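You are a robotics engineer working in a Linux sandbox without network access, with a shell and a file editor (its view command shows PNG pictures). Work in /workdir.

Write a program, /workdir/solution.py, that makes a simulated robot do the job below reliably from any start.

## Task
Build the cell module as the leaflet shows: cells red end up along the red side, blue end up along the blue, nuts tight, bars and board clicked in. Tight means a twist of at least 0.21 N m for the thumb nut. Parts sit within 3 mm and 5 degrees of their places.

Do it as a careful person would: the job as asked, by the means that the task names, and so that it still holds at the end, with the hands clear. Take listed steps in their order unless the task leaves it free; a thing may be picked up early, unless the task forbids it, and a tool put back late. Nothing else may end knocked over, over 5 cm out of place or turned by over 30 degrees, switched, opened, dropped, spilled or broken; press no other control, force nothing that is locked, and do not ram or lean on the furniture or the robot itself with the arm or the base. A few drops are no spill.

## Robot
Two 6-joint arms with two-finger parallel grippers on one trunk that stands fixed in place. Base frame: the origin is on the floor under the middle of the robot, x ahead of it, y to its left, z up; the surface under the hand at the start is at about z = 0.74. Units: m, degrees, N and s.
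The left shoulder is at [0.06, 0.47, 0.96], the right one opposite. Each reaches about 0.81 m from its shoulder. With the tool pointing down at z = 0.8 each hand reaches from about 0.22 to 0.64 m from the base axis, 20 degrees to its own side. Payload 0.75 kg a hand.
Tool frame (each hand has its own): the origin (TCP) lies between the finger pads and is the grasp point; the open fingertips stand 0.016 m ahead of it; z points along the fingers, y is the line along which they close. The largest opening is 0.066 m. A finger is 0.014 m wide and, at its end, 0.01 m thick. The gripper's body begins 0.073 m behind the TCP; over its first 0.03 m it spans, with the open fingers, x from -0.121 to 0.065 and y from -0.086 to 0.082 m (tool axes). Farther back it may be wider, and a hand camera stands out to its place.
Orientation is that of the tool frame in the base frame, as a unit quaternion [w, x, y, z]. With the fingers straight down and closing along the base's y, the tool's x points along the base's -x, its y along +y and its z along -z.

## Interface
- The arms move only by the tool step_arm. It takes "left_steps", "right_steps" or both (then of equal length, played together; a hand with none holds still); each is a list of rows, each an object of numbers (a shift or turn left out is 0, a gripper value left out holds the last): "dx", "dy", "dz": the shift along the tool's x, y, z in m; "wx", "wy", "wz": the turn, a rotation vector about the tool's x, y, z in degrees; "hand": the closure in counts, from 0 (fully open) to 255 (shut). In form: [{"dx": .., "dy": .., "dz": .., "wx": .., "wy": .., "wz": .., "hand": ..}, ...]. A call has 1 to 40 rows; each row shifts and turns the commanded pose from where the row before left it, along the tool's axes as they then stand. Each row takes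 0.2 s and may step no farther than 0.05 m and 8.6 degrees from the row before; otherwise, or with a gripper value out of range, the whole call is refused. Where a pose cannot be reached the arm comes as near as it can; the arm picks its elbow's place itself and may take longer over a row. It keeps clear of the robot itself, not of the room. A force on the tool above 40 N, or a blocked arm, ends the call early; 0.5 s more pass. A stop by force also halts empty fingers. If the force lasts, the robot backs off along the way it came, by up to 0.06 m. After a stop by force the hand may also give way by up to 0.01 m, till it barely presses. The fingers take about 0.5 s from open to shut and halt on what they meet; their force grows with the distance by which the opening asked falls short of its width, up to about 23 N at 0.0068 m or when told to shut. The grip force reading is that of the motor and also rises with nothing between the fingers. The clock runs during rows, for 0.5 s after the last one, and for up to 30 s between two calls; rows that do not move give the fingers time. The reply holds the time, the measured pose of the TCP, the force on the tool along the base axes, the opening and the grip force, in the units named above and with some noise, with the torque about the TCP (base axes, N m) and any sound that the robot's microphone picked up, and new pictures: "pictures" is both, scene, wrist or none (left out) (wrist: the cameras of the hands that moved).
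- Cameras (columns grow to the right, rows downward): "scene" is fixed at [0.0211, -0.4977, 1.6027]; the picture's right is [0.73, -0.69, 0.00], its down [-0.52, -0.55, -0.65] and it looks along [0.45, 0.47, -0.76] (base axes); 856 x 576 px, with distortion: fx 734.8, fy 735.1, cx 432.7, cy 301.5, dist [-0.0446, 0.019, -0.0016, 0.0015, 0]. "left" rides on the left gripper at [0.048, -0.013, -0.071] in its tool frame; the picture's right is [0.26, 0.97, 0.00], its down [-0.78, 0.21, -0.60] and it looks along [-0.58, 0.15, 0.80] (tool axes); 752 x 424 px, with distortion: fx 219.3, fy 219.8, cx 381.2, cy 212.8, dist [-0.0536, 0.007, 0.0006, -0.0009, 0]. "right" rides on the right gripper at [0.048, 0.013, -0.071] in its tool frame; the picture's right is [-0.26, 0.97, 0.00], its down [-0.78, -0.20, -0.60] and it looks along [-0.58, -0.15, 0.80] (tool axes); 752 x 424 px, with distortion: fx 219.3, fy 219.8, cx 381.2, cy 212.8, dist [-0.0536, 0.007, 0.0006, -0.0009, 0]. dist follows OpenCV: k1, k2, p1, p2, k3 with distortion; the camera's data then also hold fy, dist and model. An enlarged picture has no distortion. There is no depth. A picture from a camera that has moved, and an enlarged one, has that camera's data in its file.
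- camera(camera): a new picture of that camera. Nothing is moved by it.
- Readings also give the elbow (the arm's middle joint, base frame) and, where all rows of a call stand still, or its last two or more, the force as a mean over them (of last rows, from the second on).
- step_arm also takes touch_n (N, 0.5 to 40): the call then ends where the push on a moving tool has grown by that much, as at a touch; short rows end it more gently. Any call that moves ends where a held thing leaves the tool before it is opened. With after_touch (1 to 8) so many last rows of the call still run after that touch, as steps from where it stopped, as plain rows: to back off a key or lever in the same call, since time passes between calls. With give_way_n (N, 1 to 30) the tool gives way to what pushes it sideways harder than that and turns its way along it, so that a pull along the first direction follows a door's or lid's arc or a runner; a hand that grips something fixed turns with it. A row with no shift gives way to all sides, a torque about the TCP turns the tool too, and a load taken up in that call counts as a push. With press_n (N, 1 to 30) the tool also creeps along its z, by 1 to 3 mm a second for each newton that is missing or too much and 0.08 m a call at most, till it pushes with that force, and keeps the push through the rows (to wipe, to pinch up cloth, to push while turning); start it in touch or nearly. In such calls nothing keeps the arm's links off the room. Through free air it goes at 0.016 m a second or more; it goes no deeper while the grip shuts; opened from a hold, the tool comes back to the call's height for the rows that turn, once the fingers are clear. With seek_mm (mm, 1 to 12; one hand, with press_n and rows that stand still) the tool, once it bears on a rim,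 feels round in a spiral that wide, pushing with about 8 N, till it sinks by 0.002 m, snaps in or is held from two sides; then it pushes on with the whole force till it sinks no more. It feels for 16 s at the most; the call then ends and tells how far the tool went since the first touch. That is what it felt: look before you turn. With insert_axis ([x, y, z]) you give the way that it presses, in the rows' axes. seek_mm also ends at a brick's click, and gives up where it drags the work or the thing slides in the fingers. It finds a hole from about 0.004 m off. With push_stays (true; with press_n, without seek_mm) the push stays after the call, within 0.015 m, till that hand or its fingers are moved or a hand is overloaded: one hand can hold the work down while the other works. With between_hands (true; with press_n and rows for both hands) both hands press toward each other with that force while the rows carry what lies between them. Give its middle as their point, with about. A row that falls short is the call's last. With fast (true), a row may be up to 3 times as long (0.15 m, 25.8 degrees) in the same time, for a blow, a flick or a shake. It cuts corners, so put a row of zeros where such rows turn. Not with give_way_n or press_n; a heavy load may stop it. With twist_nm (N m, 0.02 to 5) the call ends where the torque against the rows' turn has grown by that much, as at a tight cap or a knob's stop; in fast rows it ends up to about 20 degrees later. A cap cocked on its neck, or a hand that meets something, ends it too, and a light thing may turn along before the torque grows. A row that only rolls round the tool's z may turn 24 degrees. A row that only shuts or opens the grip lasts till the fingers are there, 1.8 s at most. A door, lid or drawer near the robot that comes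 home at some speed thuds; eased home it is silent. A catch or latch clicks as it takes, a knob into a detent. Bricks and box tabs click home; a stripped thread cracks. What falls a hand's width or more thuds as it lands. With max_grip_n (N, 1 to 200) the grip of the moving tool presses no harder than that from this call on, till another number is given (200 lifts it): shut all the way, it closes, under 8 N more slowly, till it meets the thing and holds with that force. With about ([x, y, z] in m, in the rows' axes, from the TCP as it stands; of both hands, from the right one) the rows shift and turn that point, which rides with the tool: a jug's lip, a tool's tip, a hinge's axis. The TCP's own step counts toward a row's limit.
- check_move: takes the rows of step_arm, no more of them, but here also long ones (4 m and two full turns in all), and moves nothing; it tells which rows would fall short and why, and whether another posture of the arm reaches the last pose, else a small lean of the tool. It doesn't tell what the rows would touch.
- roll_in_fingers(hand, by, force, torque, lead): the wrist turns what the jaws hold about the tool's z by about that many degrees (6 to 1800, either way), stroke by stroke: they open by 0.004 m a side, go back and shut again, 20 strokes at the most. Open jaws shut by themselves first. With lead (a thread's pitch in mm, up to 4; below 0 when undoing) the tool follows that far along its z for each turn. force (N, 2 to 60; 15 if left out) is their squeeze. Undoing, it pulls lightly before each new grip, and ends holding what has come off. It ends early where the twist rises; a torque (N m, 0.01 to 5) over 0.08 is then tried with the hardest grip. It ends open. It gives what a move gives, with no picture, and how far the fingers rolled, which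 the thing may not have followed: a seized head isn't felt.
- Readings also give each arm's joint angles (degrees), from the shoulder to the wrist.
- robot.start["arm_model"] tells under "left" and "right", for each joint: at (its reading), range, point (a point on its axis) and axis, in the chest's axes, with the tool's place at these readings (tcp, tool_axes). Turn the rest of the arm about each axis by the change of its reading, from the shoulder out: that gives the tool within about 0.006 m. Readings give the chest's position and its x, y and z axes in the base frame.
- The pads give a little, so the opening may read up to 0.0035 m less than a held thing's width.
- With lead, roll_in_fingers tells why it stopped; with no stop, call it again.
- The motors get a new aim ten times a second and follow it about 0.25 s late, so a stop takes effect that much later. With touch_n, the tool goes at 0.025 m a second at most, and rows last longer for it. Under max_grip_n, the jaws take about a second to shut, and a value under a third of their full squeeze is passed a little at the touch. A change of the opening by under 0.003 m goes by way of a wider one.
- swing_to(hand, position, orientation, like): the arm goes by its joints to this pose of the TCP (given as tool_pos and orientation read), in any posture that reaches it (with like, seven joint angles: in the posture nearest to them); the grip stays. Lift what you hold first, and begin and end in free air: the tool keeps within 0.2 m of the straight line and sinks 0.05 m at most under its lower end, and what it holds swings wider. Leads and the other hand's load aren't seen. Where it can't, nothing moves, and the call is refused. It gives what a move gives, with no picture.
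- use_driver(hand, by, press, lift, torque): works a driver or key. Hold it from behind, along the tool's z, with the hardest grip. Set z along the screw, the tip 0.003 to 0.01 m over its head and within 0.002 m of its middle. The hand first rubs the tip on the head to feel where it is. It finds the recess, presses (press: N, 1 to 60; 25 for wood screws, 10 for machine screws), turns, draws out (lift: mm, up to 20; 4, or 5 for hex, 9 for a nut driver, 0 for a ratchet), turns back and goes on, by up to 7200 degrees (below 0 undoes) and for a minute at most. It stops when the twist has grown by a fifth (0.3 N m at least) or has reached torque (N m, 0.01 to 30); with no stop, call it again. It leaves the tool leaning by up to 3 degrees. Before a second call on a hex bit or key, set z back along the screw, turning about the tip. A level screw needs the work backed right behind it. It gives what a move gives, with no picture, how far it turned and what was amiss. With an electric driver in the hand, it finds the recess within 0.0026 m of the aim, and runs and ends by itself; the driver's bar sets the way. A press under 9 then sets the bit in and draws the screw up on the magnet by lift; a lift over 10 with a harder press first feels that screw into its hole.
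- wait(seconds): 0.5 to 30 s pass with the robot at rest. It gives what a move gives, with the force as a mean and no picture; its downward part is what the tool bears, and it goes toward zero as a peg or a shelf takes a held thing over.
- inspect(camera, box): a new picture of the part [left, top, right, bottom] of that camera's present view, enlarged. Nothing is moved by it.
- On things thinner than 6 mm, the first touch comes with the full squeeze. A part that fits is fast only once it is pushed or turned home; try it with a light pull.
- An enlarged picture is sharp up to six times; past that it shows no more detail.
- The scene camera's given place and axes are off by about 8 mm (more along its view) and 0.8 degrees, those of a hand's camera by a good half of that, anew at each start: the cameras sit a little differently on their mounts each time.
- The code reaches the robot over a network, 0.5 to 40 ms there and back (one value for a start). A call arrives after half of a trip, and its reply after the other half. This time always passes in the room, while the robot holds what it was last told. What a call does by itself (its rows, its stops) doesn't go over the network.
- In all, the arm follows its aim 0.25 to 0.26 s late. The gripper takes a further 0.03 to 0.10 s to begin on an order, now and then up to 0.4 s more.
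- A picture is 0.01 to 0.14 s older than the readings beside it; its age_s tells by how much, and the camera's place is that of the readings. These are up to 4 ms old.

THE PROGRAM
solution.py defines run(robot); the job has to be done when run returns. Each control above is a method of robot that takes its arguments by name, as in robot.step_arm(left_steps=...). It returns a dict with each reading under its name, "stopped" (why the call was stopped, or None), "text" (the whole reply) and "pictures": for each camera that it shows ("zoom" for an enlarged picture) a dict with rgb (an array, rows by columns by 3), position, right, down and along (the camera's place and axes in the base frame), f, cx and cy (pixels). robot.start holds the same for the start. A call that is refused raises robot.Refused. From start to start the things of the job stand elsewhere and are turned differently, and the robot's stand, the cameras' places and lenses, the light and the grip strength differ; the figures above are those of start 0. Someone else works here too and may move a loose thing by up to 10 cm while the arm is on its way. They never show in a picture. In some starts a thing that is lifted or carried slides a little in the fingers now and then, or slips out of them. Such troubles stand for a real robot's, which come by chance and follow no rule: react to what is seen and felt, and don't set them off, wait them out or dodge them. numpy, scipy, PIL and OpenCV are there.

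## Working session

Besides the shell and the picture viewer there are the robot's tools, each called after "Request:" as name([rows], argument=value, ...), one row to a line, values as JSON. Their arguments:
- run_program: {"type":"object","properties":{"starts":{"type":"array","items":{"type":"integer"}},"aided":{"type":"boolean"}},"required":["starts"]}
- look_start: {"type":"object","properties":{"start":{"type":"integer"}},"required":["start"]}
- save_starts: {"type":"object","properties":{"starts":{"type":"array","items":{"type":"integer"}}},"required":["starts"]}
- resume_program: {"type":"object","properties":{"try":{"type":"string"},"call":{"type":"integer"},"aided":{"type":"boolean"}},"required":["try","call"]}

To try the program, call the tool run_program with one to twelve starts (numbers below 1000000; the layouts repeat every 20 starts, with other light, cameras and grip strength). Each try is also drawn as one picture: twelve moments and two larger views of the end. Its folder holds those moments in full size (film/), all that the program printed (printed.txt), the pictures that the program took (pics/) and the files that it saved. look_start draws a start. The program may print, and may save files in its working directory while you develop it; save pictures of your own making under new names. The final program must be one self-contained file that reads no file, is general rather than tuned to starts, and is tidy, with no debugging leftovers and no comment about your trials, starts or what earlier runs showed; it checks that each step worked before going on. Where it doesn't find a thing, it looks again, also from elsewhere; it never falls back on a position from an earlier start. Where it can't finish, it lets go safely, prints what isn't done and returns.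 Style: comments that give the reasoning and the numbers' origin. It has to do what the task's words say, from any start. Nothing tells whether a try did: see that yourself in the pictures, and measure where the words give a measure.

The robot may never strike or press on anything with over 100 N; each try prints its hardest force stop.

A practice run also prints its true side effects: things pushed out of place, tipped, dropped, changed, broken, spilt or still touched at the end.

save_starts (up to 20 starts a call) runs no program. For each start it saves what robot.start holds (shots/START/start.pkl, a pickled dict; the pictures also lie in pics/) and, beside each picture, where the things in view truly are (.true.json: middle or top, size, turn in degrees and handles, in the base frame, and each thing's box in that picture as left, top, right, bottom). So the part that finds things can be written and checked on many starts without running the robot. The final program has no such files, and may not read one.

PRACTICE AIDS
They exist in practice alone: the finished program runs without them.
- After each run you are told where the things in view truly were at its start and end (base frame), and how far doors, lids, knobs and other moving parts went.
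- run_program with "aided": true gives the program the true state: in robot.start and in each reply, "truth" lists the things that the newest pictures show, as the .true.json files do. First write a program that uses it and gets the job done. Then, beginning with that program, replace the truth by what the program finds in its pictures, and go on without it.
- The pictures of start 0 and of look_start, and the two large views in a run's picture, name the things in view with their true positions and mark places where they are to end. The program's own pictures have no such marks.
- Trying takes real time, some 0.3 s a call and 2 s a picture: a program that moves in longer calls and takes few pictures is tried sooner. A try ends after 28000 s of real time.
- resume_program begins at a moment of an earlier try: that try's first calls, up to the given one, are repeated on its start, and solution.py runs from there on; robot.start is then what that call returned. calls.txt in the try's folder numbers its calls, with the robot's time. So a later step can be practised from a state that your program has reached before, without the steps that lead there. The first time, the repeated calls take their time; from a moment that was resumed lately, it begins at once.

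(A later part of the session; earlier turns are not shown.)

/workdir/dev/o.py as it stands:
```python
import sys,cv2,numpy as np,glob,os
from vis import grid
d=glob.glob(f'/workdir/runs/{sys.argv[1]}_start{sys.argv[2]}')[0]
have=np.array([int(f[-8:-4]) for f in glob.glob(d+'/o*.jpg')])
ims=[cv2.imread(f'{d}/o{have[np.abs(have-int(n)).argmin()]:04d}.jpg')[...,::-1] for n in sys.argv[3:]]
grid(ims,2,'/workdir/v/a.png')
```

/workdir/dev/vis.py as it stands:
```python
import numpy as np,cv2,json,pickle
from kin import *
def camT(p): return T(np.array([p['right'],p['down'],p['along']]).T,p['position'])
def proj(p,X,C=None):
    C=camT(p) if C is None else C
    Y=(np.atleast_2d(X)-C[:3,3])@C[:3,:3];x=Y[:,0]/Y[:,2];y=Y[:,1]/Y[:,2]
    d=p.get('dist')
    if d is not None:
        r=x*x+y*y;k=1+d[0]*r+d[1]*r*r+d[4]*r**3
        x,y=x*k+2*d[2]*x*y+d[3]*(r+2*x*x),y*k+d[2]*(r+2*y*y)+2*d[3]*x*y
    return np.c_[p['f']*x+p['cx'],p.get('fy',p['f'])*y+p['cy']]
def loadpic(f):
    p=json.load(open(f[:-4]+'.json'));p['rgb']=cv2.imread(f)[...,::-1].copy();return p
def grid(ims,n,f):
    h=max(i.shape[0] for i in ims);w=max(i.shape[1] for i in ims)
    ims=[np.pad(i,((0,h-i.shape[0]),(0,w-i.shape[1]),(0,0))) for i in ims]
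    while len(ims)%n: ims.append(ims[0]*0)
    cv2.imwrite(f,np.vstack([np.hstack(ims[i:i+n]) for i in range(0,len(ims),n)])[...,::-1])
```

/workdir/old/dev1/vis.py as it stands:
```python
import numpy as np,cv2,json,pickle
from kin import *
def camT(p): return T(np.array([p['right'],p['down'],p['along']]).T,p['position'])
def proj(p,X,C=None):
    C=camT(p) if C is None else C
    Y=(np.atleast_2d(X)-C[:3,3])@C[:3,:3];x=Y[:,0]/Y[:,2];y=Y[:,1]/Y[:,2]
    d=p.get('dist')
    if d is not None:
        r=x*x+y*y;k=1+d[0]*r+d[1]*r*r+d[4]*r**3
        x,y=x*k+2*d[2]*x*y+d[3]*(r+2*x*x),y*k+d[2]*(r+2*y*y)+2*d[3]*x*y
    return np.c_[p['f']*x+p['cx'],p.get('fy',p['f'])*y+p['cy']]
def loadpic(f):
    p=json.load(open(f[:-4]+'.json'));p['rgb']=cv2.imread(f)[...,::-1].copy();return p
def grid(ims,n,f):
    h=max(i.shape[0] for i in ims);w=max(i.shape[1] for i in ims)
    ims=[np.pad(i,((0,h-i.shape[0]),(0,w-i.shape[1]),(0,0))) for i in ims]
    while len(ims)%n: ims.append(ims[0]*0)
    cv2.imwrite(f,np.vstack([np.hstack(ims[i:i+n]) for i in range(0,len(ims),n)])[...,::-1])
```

Request:
run_program(starts=[2,4,7,8,9,10,11,12,13,15])

```text
start 2: the program ran to its end; ended at 1621 s after 1047 calls; force stops 0; side effects: none; picture: runs/021_start2/film.png
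truly, at the start (base frame, m): black cell holder middle [0.436, -0.086, 0.788], turned -93.0 degrees; round cell middle [0.378, 0.261, 0.775], turned 169.0 degrees; round cell middle [0.452, 0.225, 0.78], turned -90.0 degrees; round cell middle [0.452, 0.175, 0.78], turned -90.0 degrees; round cell middle [0.501, 0.042, 0.775], turned -5.0 degrees; round cell middle [0.653, 0.225, 0.775], turned -53.0 degrees; round cell middle [0.507, 0.225, 0.78], turned -90.0 degrees; round cell middle [0.507, 0.175, 0.78], turned -90.0 degrees; round cell middle [0.694, -0.072, 0.775], turned 160.0 degrees; cooling strip middle [0.607, 0.145, 0.762], turned -148.0 degrees; white top holder middle [0.431, -0.324, 0.756], turned -90.0 degrees; thumb nut middle [0.609, -0.034, 0.749], turned 128.0 degrees; red collector bar middle [0.522, -0.185, 0.755], turned 90.0 degrees; thumb nut middle [0.615, -0.236, 0.749], turned -76.0 degrees; blue collector bar middle [0.549, -0.418, 0.755], turned 57.0 degrees; green monitor board middle [0.569, -0.161, 0.764], turned -82.0 degrees
truly, at the end (base frame, m): black cell holder middle [0.419, -0.095, 0.788], turned -84.0 degrees; round cell middle [0.439, -0.054, 0.781], turned -99.0 degrees; round cell middle [0.444, -0.105, 0.781], turned 142.0 degrees; round cell middle [0.399, -0.136, 0.781], turned -41.0 degrees; round cell middle [0.392, -0.059, 0.781], turned 2.0 degrees; round cell middle [0.394, -0.084, 0.781], turned -118.0 degrees; round cell middle [0.397, -0.11, 0.781], turned -76.0 degrees; round cell middle [0.442, -0.079, 0.781], turned 143.0 degrees; cooling strip middle [0.419, -0.095, 0.768], turned 96.0 degrees; white top holder middle [0.42, -0.095, 0.824], turned -84.0 degrees; thumb nut middle [0.426, -0.164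, 0.83], turned 12.0 degrees; red collector bar middle [0.393, -0.097, 0.837], turned 96.0 degrees; thumb nut middle [0.412, -0.025, 0.831], turned 15.0 degrees; blue collector bar middle [0.447, -0.092, 0.837], turned 96.0 degrees; green monitor board middle [0.42, -0.095, 0.848], turned -84.0 degrees; cell rack middle [0.48, 0.2, 0.751], turned -90.0 degrees
left []

start 4: the program ran to its end; ended at 1348 s after 746 calls; force stops 0; side effects: none; picture: runs/021_start4/film.png
truly, at the start (base frame, m): black cell holder middle [0.395, 0.055, 0.788], turned -6.0 degrees; round cell middle [0.349, 0.368, 0.775], turned -115.0 degrees; round cell middle [0.373, 0.316, 0.78], turned -111.0 degrees; round cell middle [0.355, 0.27, 0.78], turned -111.0 degrees; round cell middle [0.338, 0.223, 0.78], turned -111.0 degrees; round cell middle [0.442, 0.344, 0.78], turned -111.0 degrees; round cell middle [0.424, 0.297, 0.78], turned -111.0 degrees; round cell middle [0.407, 0.25, 0.78], turned -111.0 degrees; round cell middle [0.526, 0.12, 0.775], turned -140.0 degrees; cooling strip middle [0.366, -0.08, 0.762], turned 135.0 degrees; white top holder middle [0.384, -0.239, 0.756], turned 81.0 degrees; thumb nut middle [0.457, -0.047, 0.749], turned -96.0 degrees; red collector bar middle [0.549, -0.189, 0.755], turned 157.0 degrees; thumb nut middle [0.655, -0.105, 0.749], turned -146.0 degrees; blue collector bar middle [0.53, -0.361, 0.755], turned 118.0 degrees; green monitor board middle [0.599, 0.033, 0.764], turned -105.0 degrees
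truly, at the end (base frame, m): black cell holder middle [0.39, 0.068, 0.788], turned 3.0 degrees; round cell middle [0.353, 0.043, 0.781], turned -147.0 degrees; round cell middle [0.43, 0.046, 0.781], turned -41.0 degrees; round cell middle [0.35, 0.09, 0.781], turned -57.0 degrees; round cell middle [0.379, 0.044, 0.781], turned -31.0 degrees; round cell middle [0.404, 0.045, 0.781], turned -40.0 degrees; round cell middle [0.376, 0.092, 0.781], turned 152.0 degrees; round cell middle [0.402, 0.094, 0.781], turned -165.0 degrees; round cell middle [0.428, 0.094, 0.781], turned -131.0 degrees; cooling strip middle [0.39, 0.068, 0.768], turned 2.0 degrees; white top holder middle [0.39, 0.068, 0.824], turned 3.0 degrees; thumb nut middle [0.32, 0.065, 0.831], turned 135.0 degrees; red collector bar middle [0.549, -0.189, 0.755], turned 157.0 degrees; thumb nut middle [0.442, 0.071, 0.83], turned 170.0 degrees; blue collector bar middle [0.53, -0.361, 0.755], turned 118.0 degrees; green monitor board middle [0.599, 0.033, 0.764], turned -105.0 degrees
Stopped the nut wasn't between the fingers
left ['nuts', 'bars', 'board']

start 7: the program ran to its end; ended at 1464 s after 957 calls; force stops 0; side effects: none; picture: runs/021_start7/film.png
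truly, at the start (base frame, m): black cell holder middle [0.379, -0.086, 0.788], turned 138.0 degrees; round cell middle [0.336, 0.242, 0.775], turned 161.0 degrees; round cell middle [0.357, 0.154, 0.78], turned -76.0 degrees; round cell middle [0.369, 0.105, 0.78], turned -76.0 degrees; round cell middle [0.381, 0.057, 0.78], turned -76.0 degrees; round cell middle [0.399, 0.216, 0.78], turned -76.0 degrees; round cell middle [0.411, 0.167, 0.78], turned -76.0 degrees; round cell middle [0.423, 0.118, 0.78], turned -76.0 degrees; round cell middle [0.572, 0.001, 0.775], turned 30.0 degrees; cooling strip middle [0.559, -0.125, 0.762], turned -36.0 degrees; white top holder middle [0.345, -0.488, 0.756], turned 132.0 degrees; thumb nut middle [0.579, -0.302, 0.749], turned -42.0 degrees; red collector bar middle [0.352, -0.247, 0.755], turned 73.0 degrees; thumb nut middle [0.405, -0.353, 0.749], turned 177.0 degrees; blue collector bar middle [0.455, -0.293, 0.755], turned -103.0 degrees; green monitor board middle [0.52, -0.281, 0.764], turned -91.0 degrees
truly, at the end (base frame, m): black cell holder middle [0.382, -0.084, 0.788], turned 136.0 degrees; round cell middle [0.393, -0.128, 0.781], turned -167.0 degrees; round cell middle [0.374, -0.11, 0.781], turned 2.0 degrees; round cell middle [0.408, -0.075, 0.781], turned -95.0 degrees; round cell middle [0.426, -0.094, 0.781], turned -122.0 degrees; round cell middle [0.37, -0.039, 0.781], turned -55.0 degrees; round cell middle [0.356, -0.092, 0.781], turned 169.0 degrees; round cell middle [0.389, -0.058, 0.781], turned -65.0 degrees; round cell middle [0.337, -0.074, 0.781], turned 49.0 degrees; cooling strip middle [0.382, -0.083, 0.768], turned -44.0 degrees; white top holder middle [0.381, -0.084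, 0.824], turned 136.0 degrees; thumb nut middle [0.331, -0.035, 0.83], turned -87.0 degrees; red collector bar middle [0.401, -0.064, 0.837], turned 136.0 degrees; thumb nut middle [0.432, -0.132, 0.831], turned -118.0 degrees; blue collector bar middle [0.362, -0.104, 0.837], turned -44.0 degrees; green monitor board middle [0.381, -0.084, 0.848], turned -44.0 degrees
left []

start 8: the program ran to its end; ended at 1568 s after 979 calls; force stops 0; side effects: none; picture: runs/021_start8/film.png
truly, at the start (base frame, m): black cell holder middle [0.411, -0.071, 0.788], turned -10.0 degrees; round cell middle [0.311, 0.185, 0.775], turned -25.0 degrees; round cell middle [0.39, 0.183, 0.78], turned -94.0 degrees; round cell middle [0.387, 0.133, 0.78], turned -94.0 degrees; round cell middle [0.384, 0.083, 0.78], turned -94.0 degrees; round cell middle [0.42, 0.313, 0.775], turned -137.0 degrees; round cell middle [0.445, 0.18, 0.78], turned -94.0 degrees; round cell middle [0.442, 0.13, 0.78], turned -94.0 degrees; round cell middle [0.559, -0.006, 0.775], turned 105.0 degrees; cooling strip middle [0.556, 0.205, 0.762], turned 72.0 degrees; white top holder middle [0.46, -0.439, 0.756], turned 108.0 degrees; thumb nut middle [0.464, -0.182, 0.749], turned -93.0 degrees; red collector bar middle [0.605, -0.307, 0.755], turned 16.0 degrees; thumb nut middle [0.606, -0.417, 0.749], turned 21.0 degrees; blue collector bar middle [0.379, -0.216, 0.755], turned -17.0 degrees; green monitor board middle [0.615, -0.108, 0.764], turned -64.0 degrees
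truly, at the end (base frame, m): black cell holder middle [0.41, -0.069, 0.788], turned -9.0 degrees; round cell middle [0.445, -0.099, 0.781], turned -19.0 degrees; round cell middle [0.376, -0.039, 0.781], turned 96.0 degrees; round cell middle [0.394, -0.09, 0.781], turned 171.0 degrees; round cell middle [0.368, -0.086, 0.781], turned -80.0 degrees; round cell middle [0.401, -0.043, 0.781], turned 53.0 degrees; round cell middle [0.42, -0.095, 0.781], turned 138.0 degrees; round cell middle [0.453, -0.052, 0.781], turned -154.0 degrees; cooling strip middle [0.41, -0.069, 0.768], turned 171.0 degrees; white top holder middle [0.411, -0.069, 0.824], turned -9.0 degrees; thumb nut middle [0.479, -0.081, 0.83], turned -156.0 degrees; red collector bar middle [0.406, -0.096, 0.837], turned -9.0 degrees; thumb nut middle [0.341, -0.058, 0.831], turned 124.0 degrees; blue collector bar middle [0.415, -0.041, 0.836], turned 170.0 degrees; green monitor board middle [0.411, -0.068, 0.848], turned -10.0 degrees; cell rack middle [0.415, 0.155, 0.751], turned -94.0 degrees
left []

start 9: the program ran to its end; ended at 1609 s after 980 calls; force stops 0; side effects: none; picture: runs/021_start9/film.png
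truly, at the start (base frame, m): black cell holder middle [0.309, -0.068, 0.788], turned 62.0 degrees; round cell middle [0.376, 0.307, 0.775], turned -166.0 degrees; round cell middle [0.382, 0.188, 0.78], turned -87.0 degrees; round cell middle [0.385, 0.138, 0.78], turned -87.0 degrees; round cell middle [0.387, 0.088, 0.78], turned -87.0 degrees; round cell middle [0.579, 0.207, 0.775], turned -76.0 degrees; round cell middle [0.437, 0.191, 0.78], turned -87.0 degrees; round cell middle [0.439, 0.141, 0.78], turned -87.0 degrees; round cell middle [0.441, -0.215, 0.775], turned 22.0 degrees; cooling strip middle [0.517, 0.043, 0.762], turned -110.0 degrees; white top holder middle [0.315, -0.355, 0.756], turned -78.0 degrees; thumb nut middle [0.429, -0.068, 0.749], turned -101.0 degrees; red collector bar middle [0.407, -0.354, 0.755], turned -89.0 degrees; thumb nut middle [0.482, -0.074, 0.749], turned -179.0 degrees; blue collector bar middle [0.509, -0.268, 0.755], turned 85.0 degrees; green monitor board middle [0.568, -0.109, 0.764], turned -88.0 degrees
truly, at the end (base frame, m): black cell holder middle [0.309, -0.069, 0.788], turned 63.0 degrees; round cell middle [0.269, -0.092, 0.781], turned -136.0 degrees; round cell middle [0.335, -0.068, 0.781], turned -125.0 degrees; round cell middle [0.348, -0.045, 0.781], turned -136.0 degrees; round cell middle [0.281, -0.069, 0.781], turned 100.0 degrees; round cell middle [0.324, -0.091, 0.781], turned -129.0 degrees; round cell middle [0.293, -0.046, 0.781], turned 100.0 degrees; round cell middle [0.305, -0.023, 0.781], turned 104.0 degrees; round cell middle [0.312, -0.114, 0.781], turned 22.0 degrees; cooling strip middle [0.308, -0.069, 0.768], turned -117.0 degrees; white top holder middle [0.308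, -0.068, 0.824], turned 62.0 degrees; thumb nut middle [0.341, -0.007, 0.83], turned 134.0 degrees; red collector bar middle [0.333, -0.081, 0.837], turned -118.0 degrees; thumb nut middle [0.276, -0.131, 0.831], turned 19.0 degrees; blue collector bar middle [0.284, -0.055, 0.837], turned 63.0 degrees; green monitor board middle [0.308, -0.068, 0.848], turned -118.0 degrees
left []

start 10: the program ran to its end; ended at 1627 s after 1010 calls; force stops 0; side effects: none; picture: runs/021_start10/film.png
truly, at the start (base frame, m): black cell holder middle [0.378, -0.11, 0.788], turned 9.0 degrees; round cell middle [0.333, 0.084, 0.775], turned 20.0 degrees; round cell middle [0.437, 0.179, 0.78], turned -78.0 degrees; round cell middle [0.447, 0.13, 0.78], turned -78.0 degrees; round cell middle [0.457, 0.081, 0.78], turned -78.0 degrees; round cell middle [0.481, 0.239, 0.78], turned -78.0 degrees; round cell middle [0.491, 0.19, 0.78], turned -78.0 degrees; round cell middle [0.501, 0.141, 0.78], turned -78.0 degrees; round cell middle [0.568, 0.007, 0.775], turned 33.0 degrees; cooling strip middle [0.47, 0.009, 0.762], turned 18.0 degrees; white top holder middle [0.349, -0.356, 0.756], turned -112.0 degrees; thumb nut middle [0.645, -0.307, 0.749], turned -2.0 degrees; red collector bar middle [0.453, -0.351, 0.755], turned 72.0 degrees; thumb nut middle [0.578, -0.328, 0.749], turned 140.0 degrees; blue collector bar middle [0.513, -0.155, 0.755], turned 104.0 degrees; green monitor board middle [0.603, -0.237, 0.764], turned -56.0 degrees
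truly, at the end (base frame, m): black cell holder middle [0.379, -0.11, 0.788], turned 10.0 degrees; round cell middle [0.345, -0.14, 0.781], turned 53.0 degrees; round cell middle [0.397, -0.131, 0.781], turned -151.0 degrees; round cell middle [0.363, -0.088, 0.781], turned 51.0 degrees; round cell middle [0.422, -0.127, 0.781], turned -140.0 degrees; round cell middle [0.337, -0.093, 0.781], turned 105.0 degrees; round cell middle [0.371, -0.136, 0.781], turned -153.0 degrees; round cell middle [0.389, -0.084, 0.781], turned 47.0 degrees; round cell middle [0.414, -0.08, 0.781], turned -62.0 degrees; cooling strip middle [0.38, -0.11, 0.768], turned -170.0 degrees; white top holder middle [0.38, -0.109, 0.824], turned 10.0 degrees; thumb nut middle [0.448, -0.098, 0.83], turned -42.0 degrees; red collector bar middle [0.384, -0.136, 0.837], turned -170.0 degrees; thumb nut middle [0.31, -0.122, 0.831], turned -129.0 degrees; blue collector bar middle [0.375, -0.082, 0.837], turned -170.0 degrees; green monitor board middle [0.38, -0.109, 0.848], turned 10.0 degrees
left []

start 11: the program ran to its end; ended at 1502 s after 983 calls; force stops 0; side effects: none; picture: runs/021_start11/film.png
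truly, at the start (base frame, m): black cell holder middle [0.398, -0.064, 0.788], turned -32.0 degrees; round cell middle [0.304, 0.301, 0.775], turned 64.0 degrees; round cell middle [0.44, 0.19, 0.78], turned -89.0 degrees; round cell middle [0.441, 0.14, 0.78], turned -89.0 degrees; round cell middle [0.442, 0.09, 0.78], turned -89.0 degrees; round cell middle [0.494, 0.241, 0.78], turned -89.0 degrees; round cell middle [0.495, 0.191, 0.78], turned -89.0 degrees; round cell middle [0.496, 0.141, 0.78], turned -89.0 degrees; round cell middle [0.497, 0.091, 0.78], turned -89.0 degrees; cooling strip middle [0.57, 0.006, 0.762], turned -28.0 degrees; white top holder middle [0.339, -0.262, 0.756], turned -83.0 degrees; thumb nut middle [0.475, -0.21, 0.749], turned -99.0 degrees; red collector bar middle [0.461, -0.381, 0.755], turned 133.0 degrees; thumb nut middle [0.693, -0.268, 0.749], turned -94.0 degrees; blue collector bar middle [0.55, -0.331, 0.755], turned -74.0 degrees; green monitor board middle [0.616, -0.189, 0.764], turned -111.0 degrees
truly, at the end (base frame, m): black cell holder middle [0.398, -0.061, 0.788], turned -32.0 degrees; round cell middle [0.378, -0.02, 0.781], turned -81.0 degrees; round cell middle [0.352, -0.061, 0.781], turned -104.0 degrees; round cell middle [0.397, -0.088, 0.781], turned -46.0 degrees; round cell middle [0.422, -0.048, 0.781], turned 22.0 degrees; round cell middle [0.4, -0.034, 0.781], turned 31.0 degrees; round cell middle [0.374, -0.075, 0.781], turned -65.0 degrees; round cell middle [0.419, -0.102, 0.781], turned 169.0 degrees; round cell middle [0.445, -0.061, 0.781], turned 6.0 degrees; cooling strip middle [0.398, -0.061, 0.768], turned 148.0 degrees; white top holder middle [0.399, -0.061, 0.824],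 turned -32.0 degrees; thumb nut middle [0.339, -0.024, 0.831], turned 33.0 degrees; red collector bar middle [0.384, -0.084, 0.837], turned 148.0 degrees; thumb nut middle [0.458, -0.098, 0.83], turned -97.0 degrees; blue collector bar middle [0.413, -0.038, 0.837], turned -32.0 degrees; green monitor board middle [0.399, -0.061, 0.848], turned -32.0 degrees
left []

start 12: the program ran to its end; ended at 1486 s after 955 calls; force stops 0; side effects: none; picture: runs/021_start12/film.png
truly, at the start (base frame, m): black cell holder middle [0.315, -0.108, 0.788], turned -109.0 degrees; round cell middle [0.301, 0.285, 0.775], turned 76.0 degrees; round cell middle [0.405, 0.236, 0.78], turned -101.0 degrees; round cell middle [0.395, 0.187, 0.78], turned -101.0 degrees; round cell middle [0.386, 0.138, 0.78], turned -101.0 degrees; round cell middle [0.468, 0.275, 0.78], turned -101.0 degrees; round cell middle [0.459, 0.226, 0.78], turned -101.0 degrees; round cell middle [0.449, 0.177, 0.78], turned -101.0 degrees; round cell middle [0.436, 0.063, 0.775], turned 136.0 degrees; cooling strip middle [0.565, 0.008, 0.762], turned -22.0 degrees; white top holder middle [0.407, -0.319, 0.756], turned -67.0 degrees; thumb nut middle [0.545, -0.263, 0.749], turned 141.0 degrees; red collector bar middle [0.443, -0.146, 0.755], turned 107.0 degrees; thumb nut middle [0.509, -0.059, 0.749], turned 130.0 degrees; blue collector bar middle [0.618, -0.265, 0.755], turned -60.0 degrees; green monitor board middle [0.55, -0.152, 0.764], turned -105.0 degrees
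truly, at the end (base frame, m): black cell holder middle [0.314, -0.108, 0.788], turned -109.0 degrees; round cell middle [0.349, -0.079, 0.781], turned -35.0 degrees; round cell middle [0.341, -0.103, 0.781], turned 127.0 degrees; round cell middle [0.279, -0.138, 0.781], turned 128.0 degrees; round cell middle [0.295, -0.089, 0.781], turned -136.0 degrees; round cell middle [0.287, -0.113, 0.781], turned -157.0 degrees; round cell middle [0.333, -0.128, 0.781], turned 100.0 degrees; round cell middle [0.324, -0.153, 0.781], turned 113.0 degrees; round cell middle [0.304, -0.064, 0.781], turned 163.0 degrees; cooling strip middle [0.314, -0.108, 0.768], turned 71.0 degrees; white top holder middle [0.314, -0.109, 0.824], turned -109.0 degrees; thumb nut middle [0.336, -0.042, 0.831], turned -82.0 degrees; red collector bar middle [0.288, -0.1, 0.837], turned 71.0 degrees; thumb nut middle [0.291, -0.175, 0.83], turned 90.0 degrees; blue collector bar middle [0.341, -0.117, 0.837], turned -109.0 degrees; green monitor board middle [0.315, -0.109, 0.848], turned -109.0 degrees
left []

start 13: the program ran to its end; ended at 1616 s after 1002 calls; force stops 0; side effects: none; picture: runs/021_start13/film.png
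truly, at the start (base frame, m): black cell holder middle [0.388, 0.059, 0.788], turned -154.0 degrees; round cell middle [0.408, 0.387, 0.775], turned -14.0 degrees; round cell middle [0.402, 0.275, 0.78], turned -90.0 degrees; round cell middle [0.402, 0.225, 0.78], turned -90.0 degrees; round cell middle [0.402, 0.175, 0.78], turned -90.0 degrees; round cell middle [0.585, 0.328, 0.775], turned -92.0 degrees; round cell middle [0.457, 0.275, 0.78], turned -90.0 degrees; round cell middle [0.457, 0.225, 0.78], turned -90.0 degrees; round cell middle [0.532, 0.048, 0.775], turned -47.0 degrees; cooling strip middle [0.615, 0.062, 0.762], turned 112.0 degrees; white top holder middle [0.389, -0.303, 0.756], turned 81.0 degrees; thumb nut middle [0.467, -0.072, 0.749], turned -54.0 degrees; red collector bar middle [0.489, -0.146, 0.755], turned 153.0 degrees; thumb nut middle [0.636, -0.265, 0.749], turned -84.0 degrees; blue collector bar middle [0.627, -0.143, 0.755], turned -174.0 degrees; green monitor board middle [0.603, -0.043, 0.764], turned -85.0 degrees
truly, at the end (base frame, m): black cell holder middle [0.388, 0.06, 0.788], turned -154.0 degrees; round cell middle [0.39, 0.088, 0.781], turned 11.0 degrees; round cell middle [0.367, 0.076, 0.781], turned -27.0 degrees; round cell middle [0.434, 0.056, 0.781], turned 143.0 degrees; round cell middle [0.343, 0.065, 0.781], turned -179.0 degrees; round cell middle [0.413, 0.099, 0.781], turned -135.0 degrees; round cell middle [0.411, 0.044, 0.781], turned 84.0 degrees; round cell middle [0.387, 0.033, 0.781], turned 102.0 degrees; round cell middle [0.364, 0.022, 0.781], turned 14.0 degrees; cooling strip middle [0.388, 0.06, 0.768], turned -154.0 degrees; white top holder middle [0.389, 0.06, 0.824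], turned -154.0 degrees; thumb nut middle [0.451, 0.091, 0.83], turned -1.0 degrees; red collector bar middle [0.377, 0.085, 0.837], turned -154.0 degrees; thumb nut middle [0.326, 0.03, 0.83], turned -140.0 degrees; blue collector bar middle [0.401, 0.035, 0.836], turned -154.0 degrees; green monitor board middle [0.389, 0.06, 0.848], turned 27.0 degrees
left []

start 15: the program ran to its end; ended at 1462 s after 925 calls; force stops 0; side effects: none; picture: runs/021_start15/film.png
truly, at the start (base frame, m): black cell holder middle [0.326, -0.052, 0.788], turned -121.0 degrees; round cell middle [0.451, 0.302, 0.775], turned 166.0 degrees; round cell middle [0.324, 0.222, 0.78], turned -100.0 degrees; round cell middle [0.316, 0.172, 0.78], turned -100.0 degrees; round cell middle [0.308, 0.123, 0.78], turned -100.0 degrees; round cell middle [0.387, 0.262, 0.78], turned -100.0 degrees; round cell middle [0.379, 0.212, 0.78], turned -100.0 degrees; round cell middle [0.37, 0.163, 0.78], turned -100.0 degrees; round cell middle [0.447, -0.107, 0.775], turned 161.0 degrees; cooling strip middle [0.614, 0.156, 0.762], turned 13.0 degrees; white top holder middle [0.363, -0.314, 0.756], turned 141.0 degrees; thumb nut middle [0.461, -0.046, 0.749], turned 30.0 degrees; red collector bar middle [0.542, -0.372, 0.755], turned 31.0 degrees; thumb nut middle [0.486, -0.196, 0.749], turned 64.0 degrees; blue collector bar middle [0.58, -0.286, 0.755], turned 30.0 degrees; green monitor board middle [0.597, -0.102, 0.764], turned -61.0 degrees
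truly, at the end (base frame, m): black cell holder middle [0.326, -0.053, 0.788], turned -120.0 degrees; round cell middle [0.324, -0.008, 0.781], turned 166.0 degrees; round cell middle [0.353, -0.054, 0.781], turned 110.0 degrees; round cell middle [0.311, -0.031, 0.781], turned -151.0 degrees; round cell middle [0.366, -0.032, 0.781], turned 100.0 degrees; round cell middle [0.34, -0.077, 0.781], turned 93.0 degrees; round cell middle [0.327, -0.099, 0.781], turned 109.0 degrees; round cell middle [0.285, -0.076, 0.781], turned -151.0 degrees; round cell middle [0.298, -0.053, 0.781], turned -175.0 degrees; cooling strip middle [0.325, -0.054, 0.768], turned -120.0 degrees; white top holder middle [0.326, -0.054, 0.824], turned -120.0 degrees; thumb nut middle [0.29, -0.114, 0.83], turned -5.0 degrees; red collector bar middle [0.302, -0.04, 0.837], turned 60.0 degrees; thumb nut middle [0.361, 0.007, 0.831], turned -161.0 degrees; blue collector bar middle [0.349, -0.068, 0.837], turned 60.0 degrees; green monitor board middle [0.326, -0.054, 0.848], turned -120.0 degrees
left []
```

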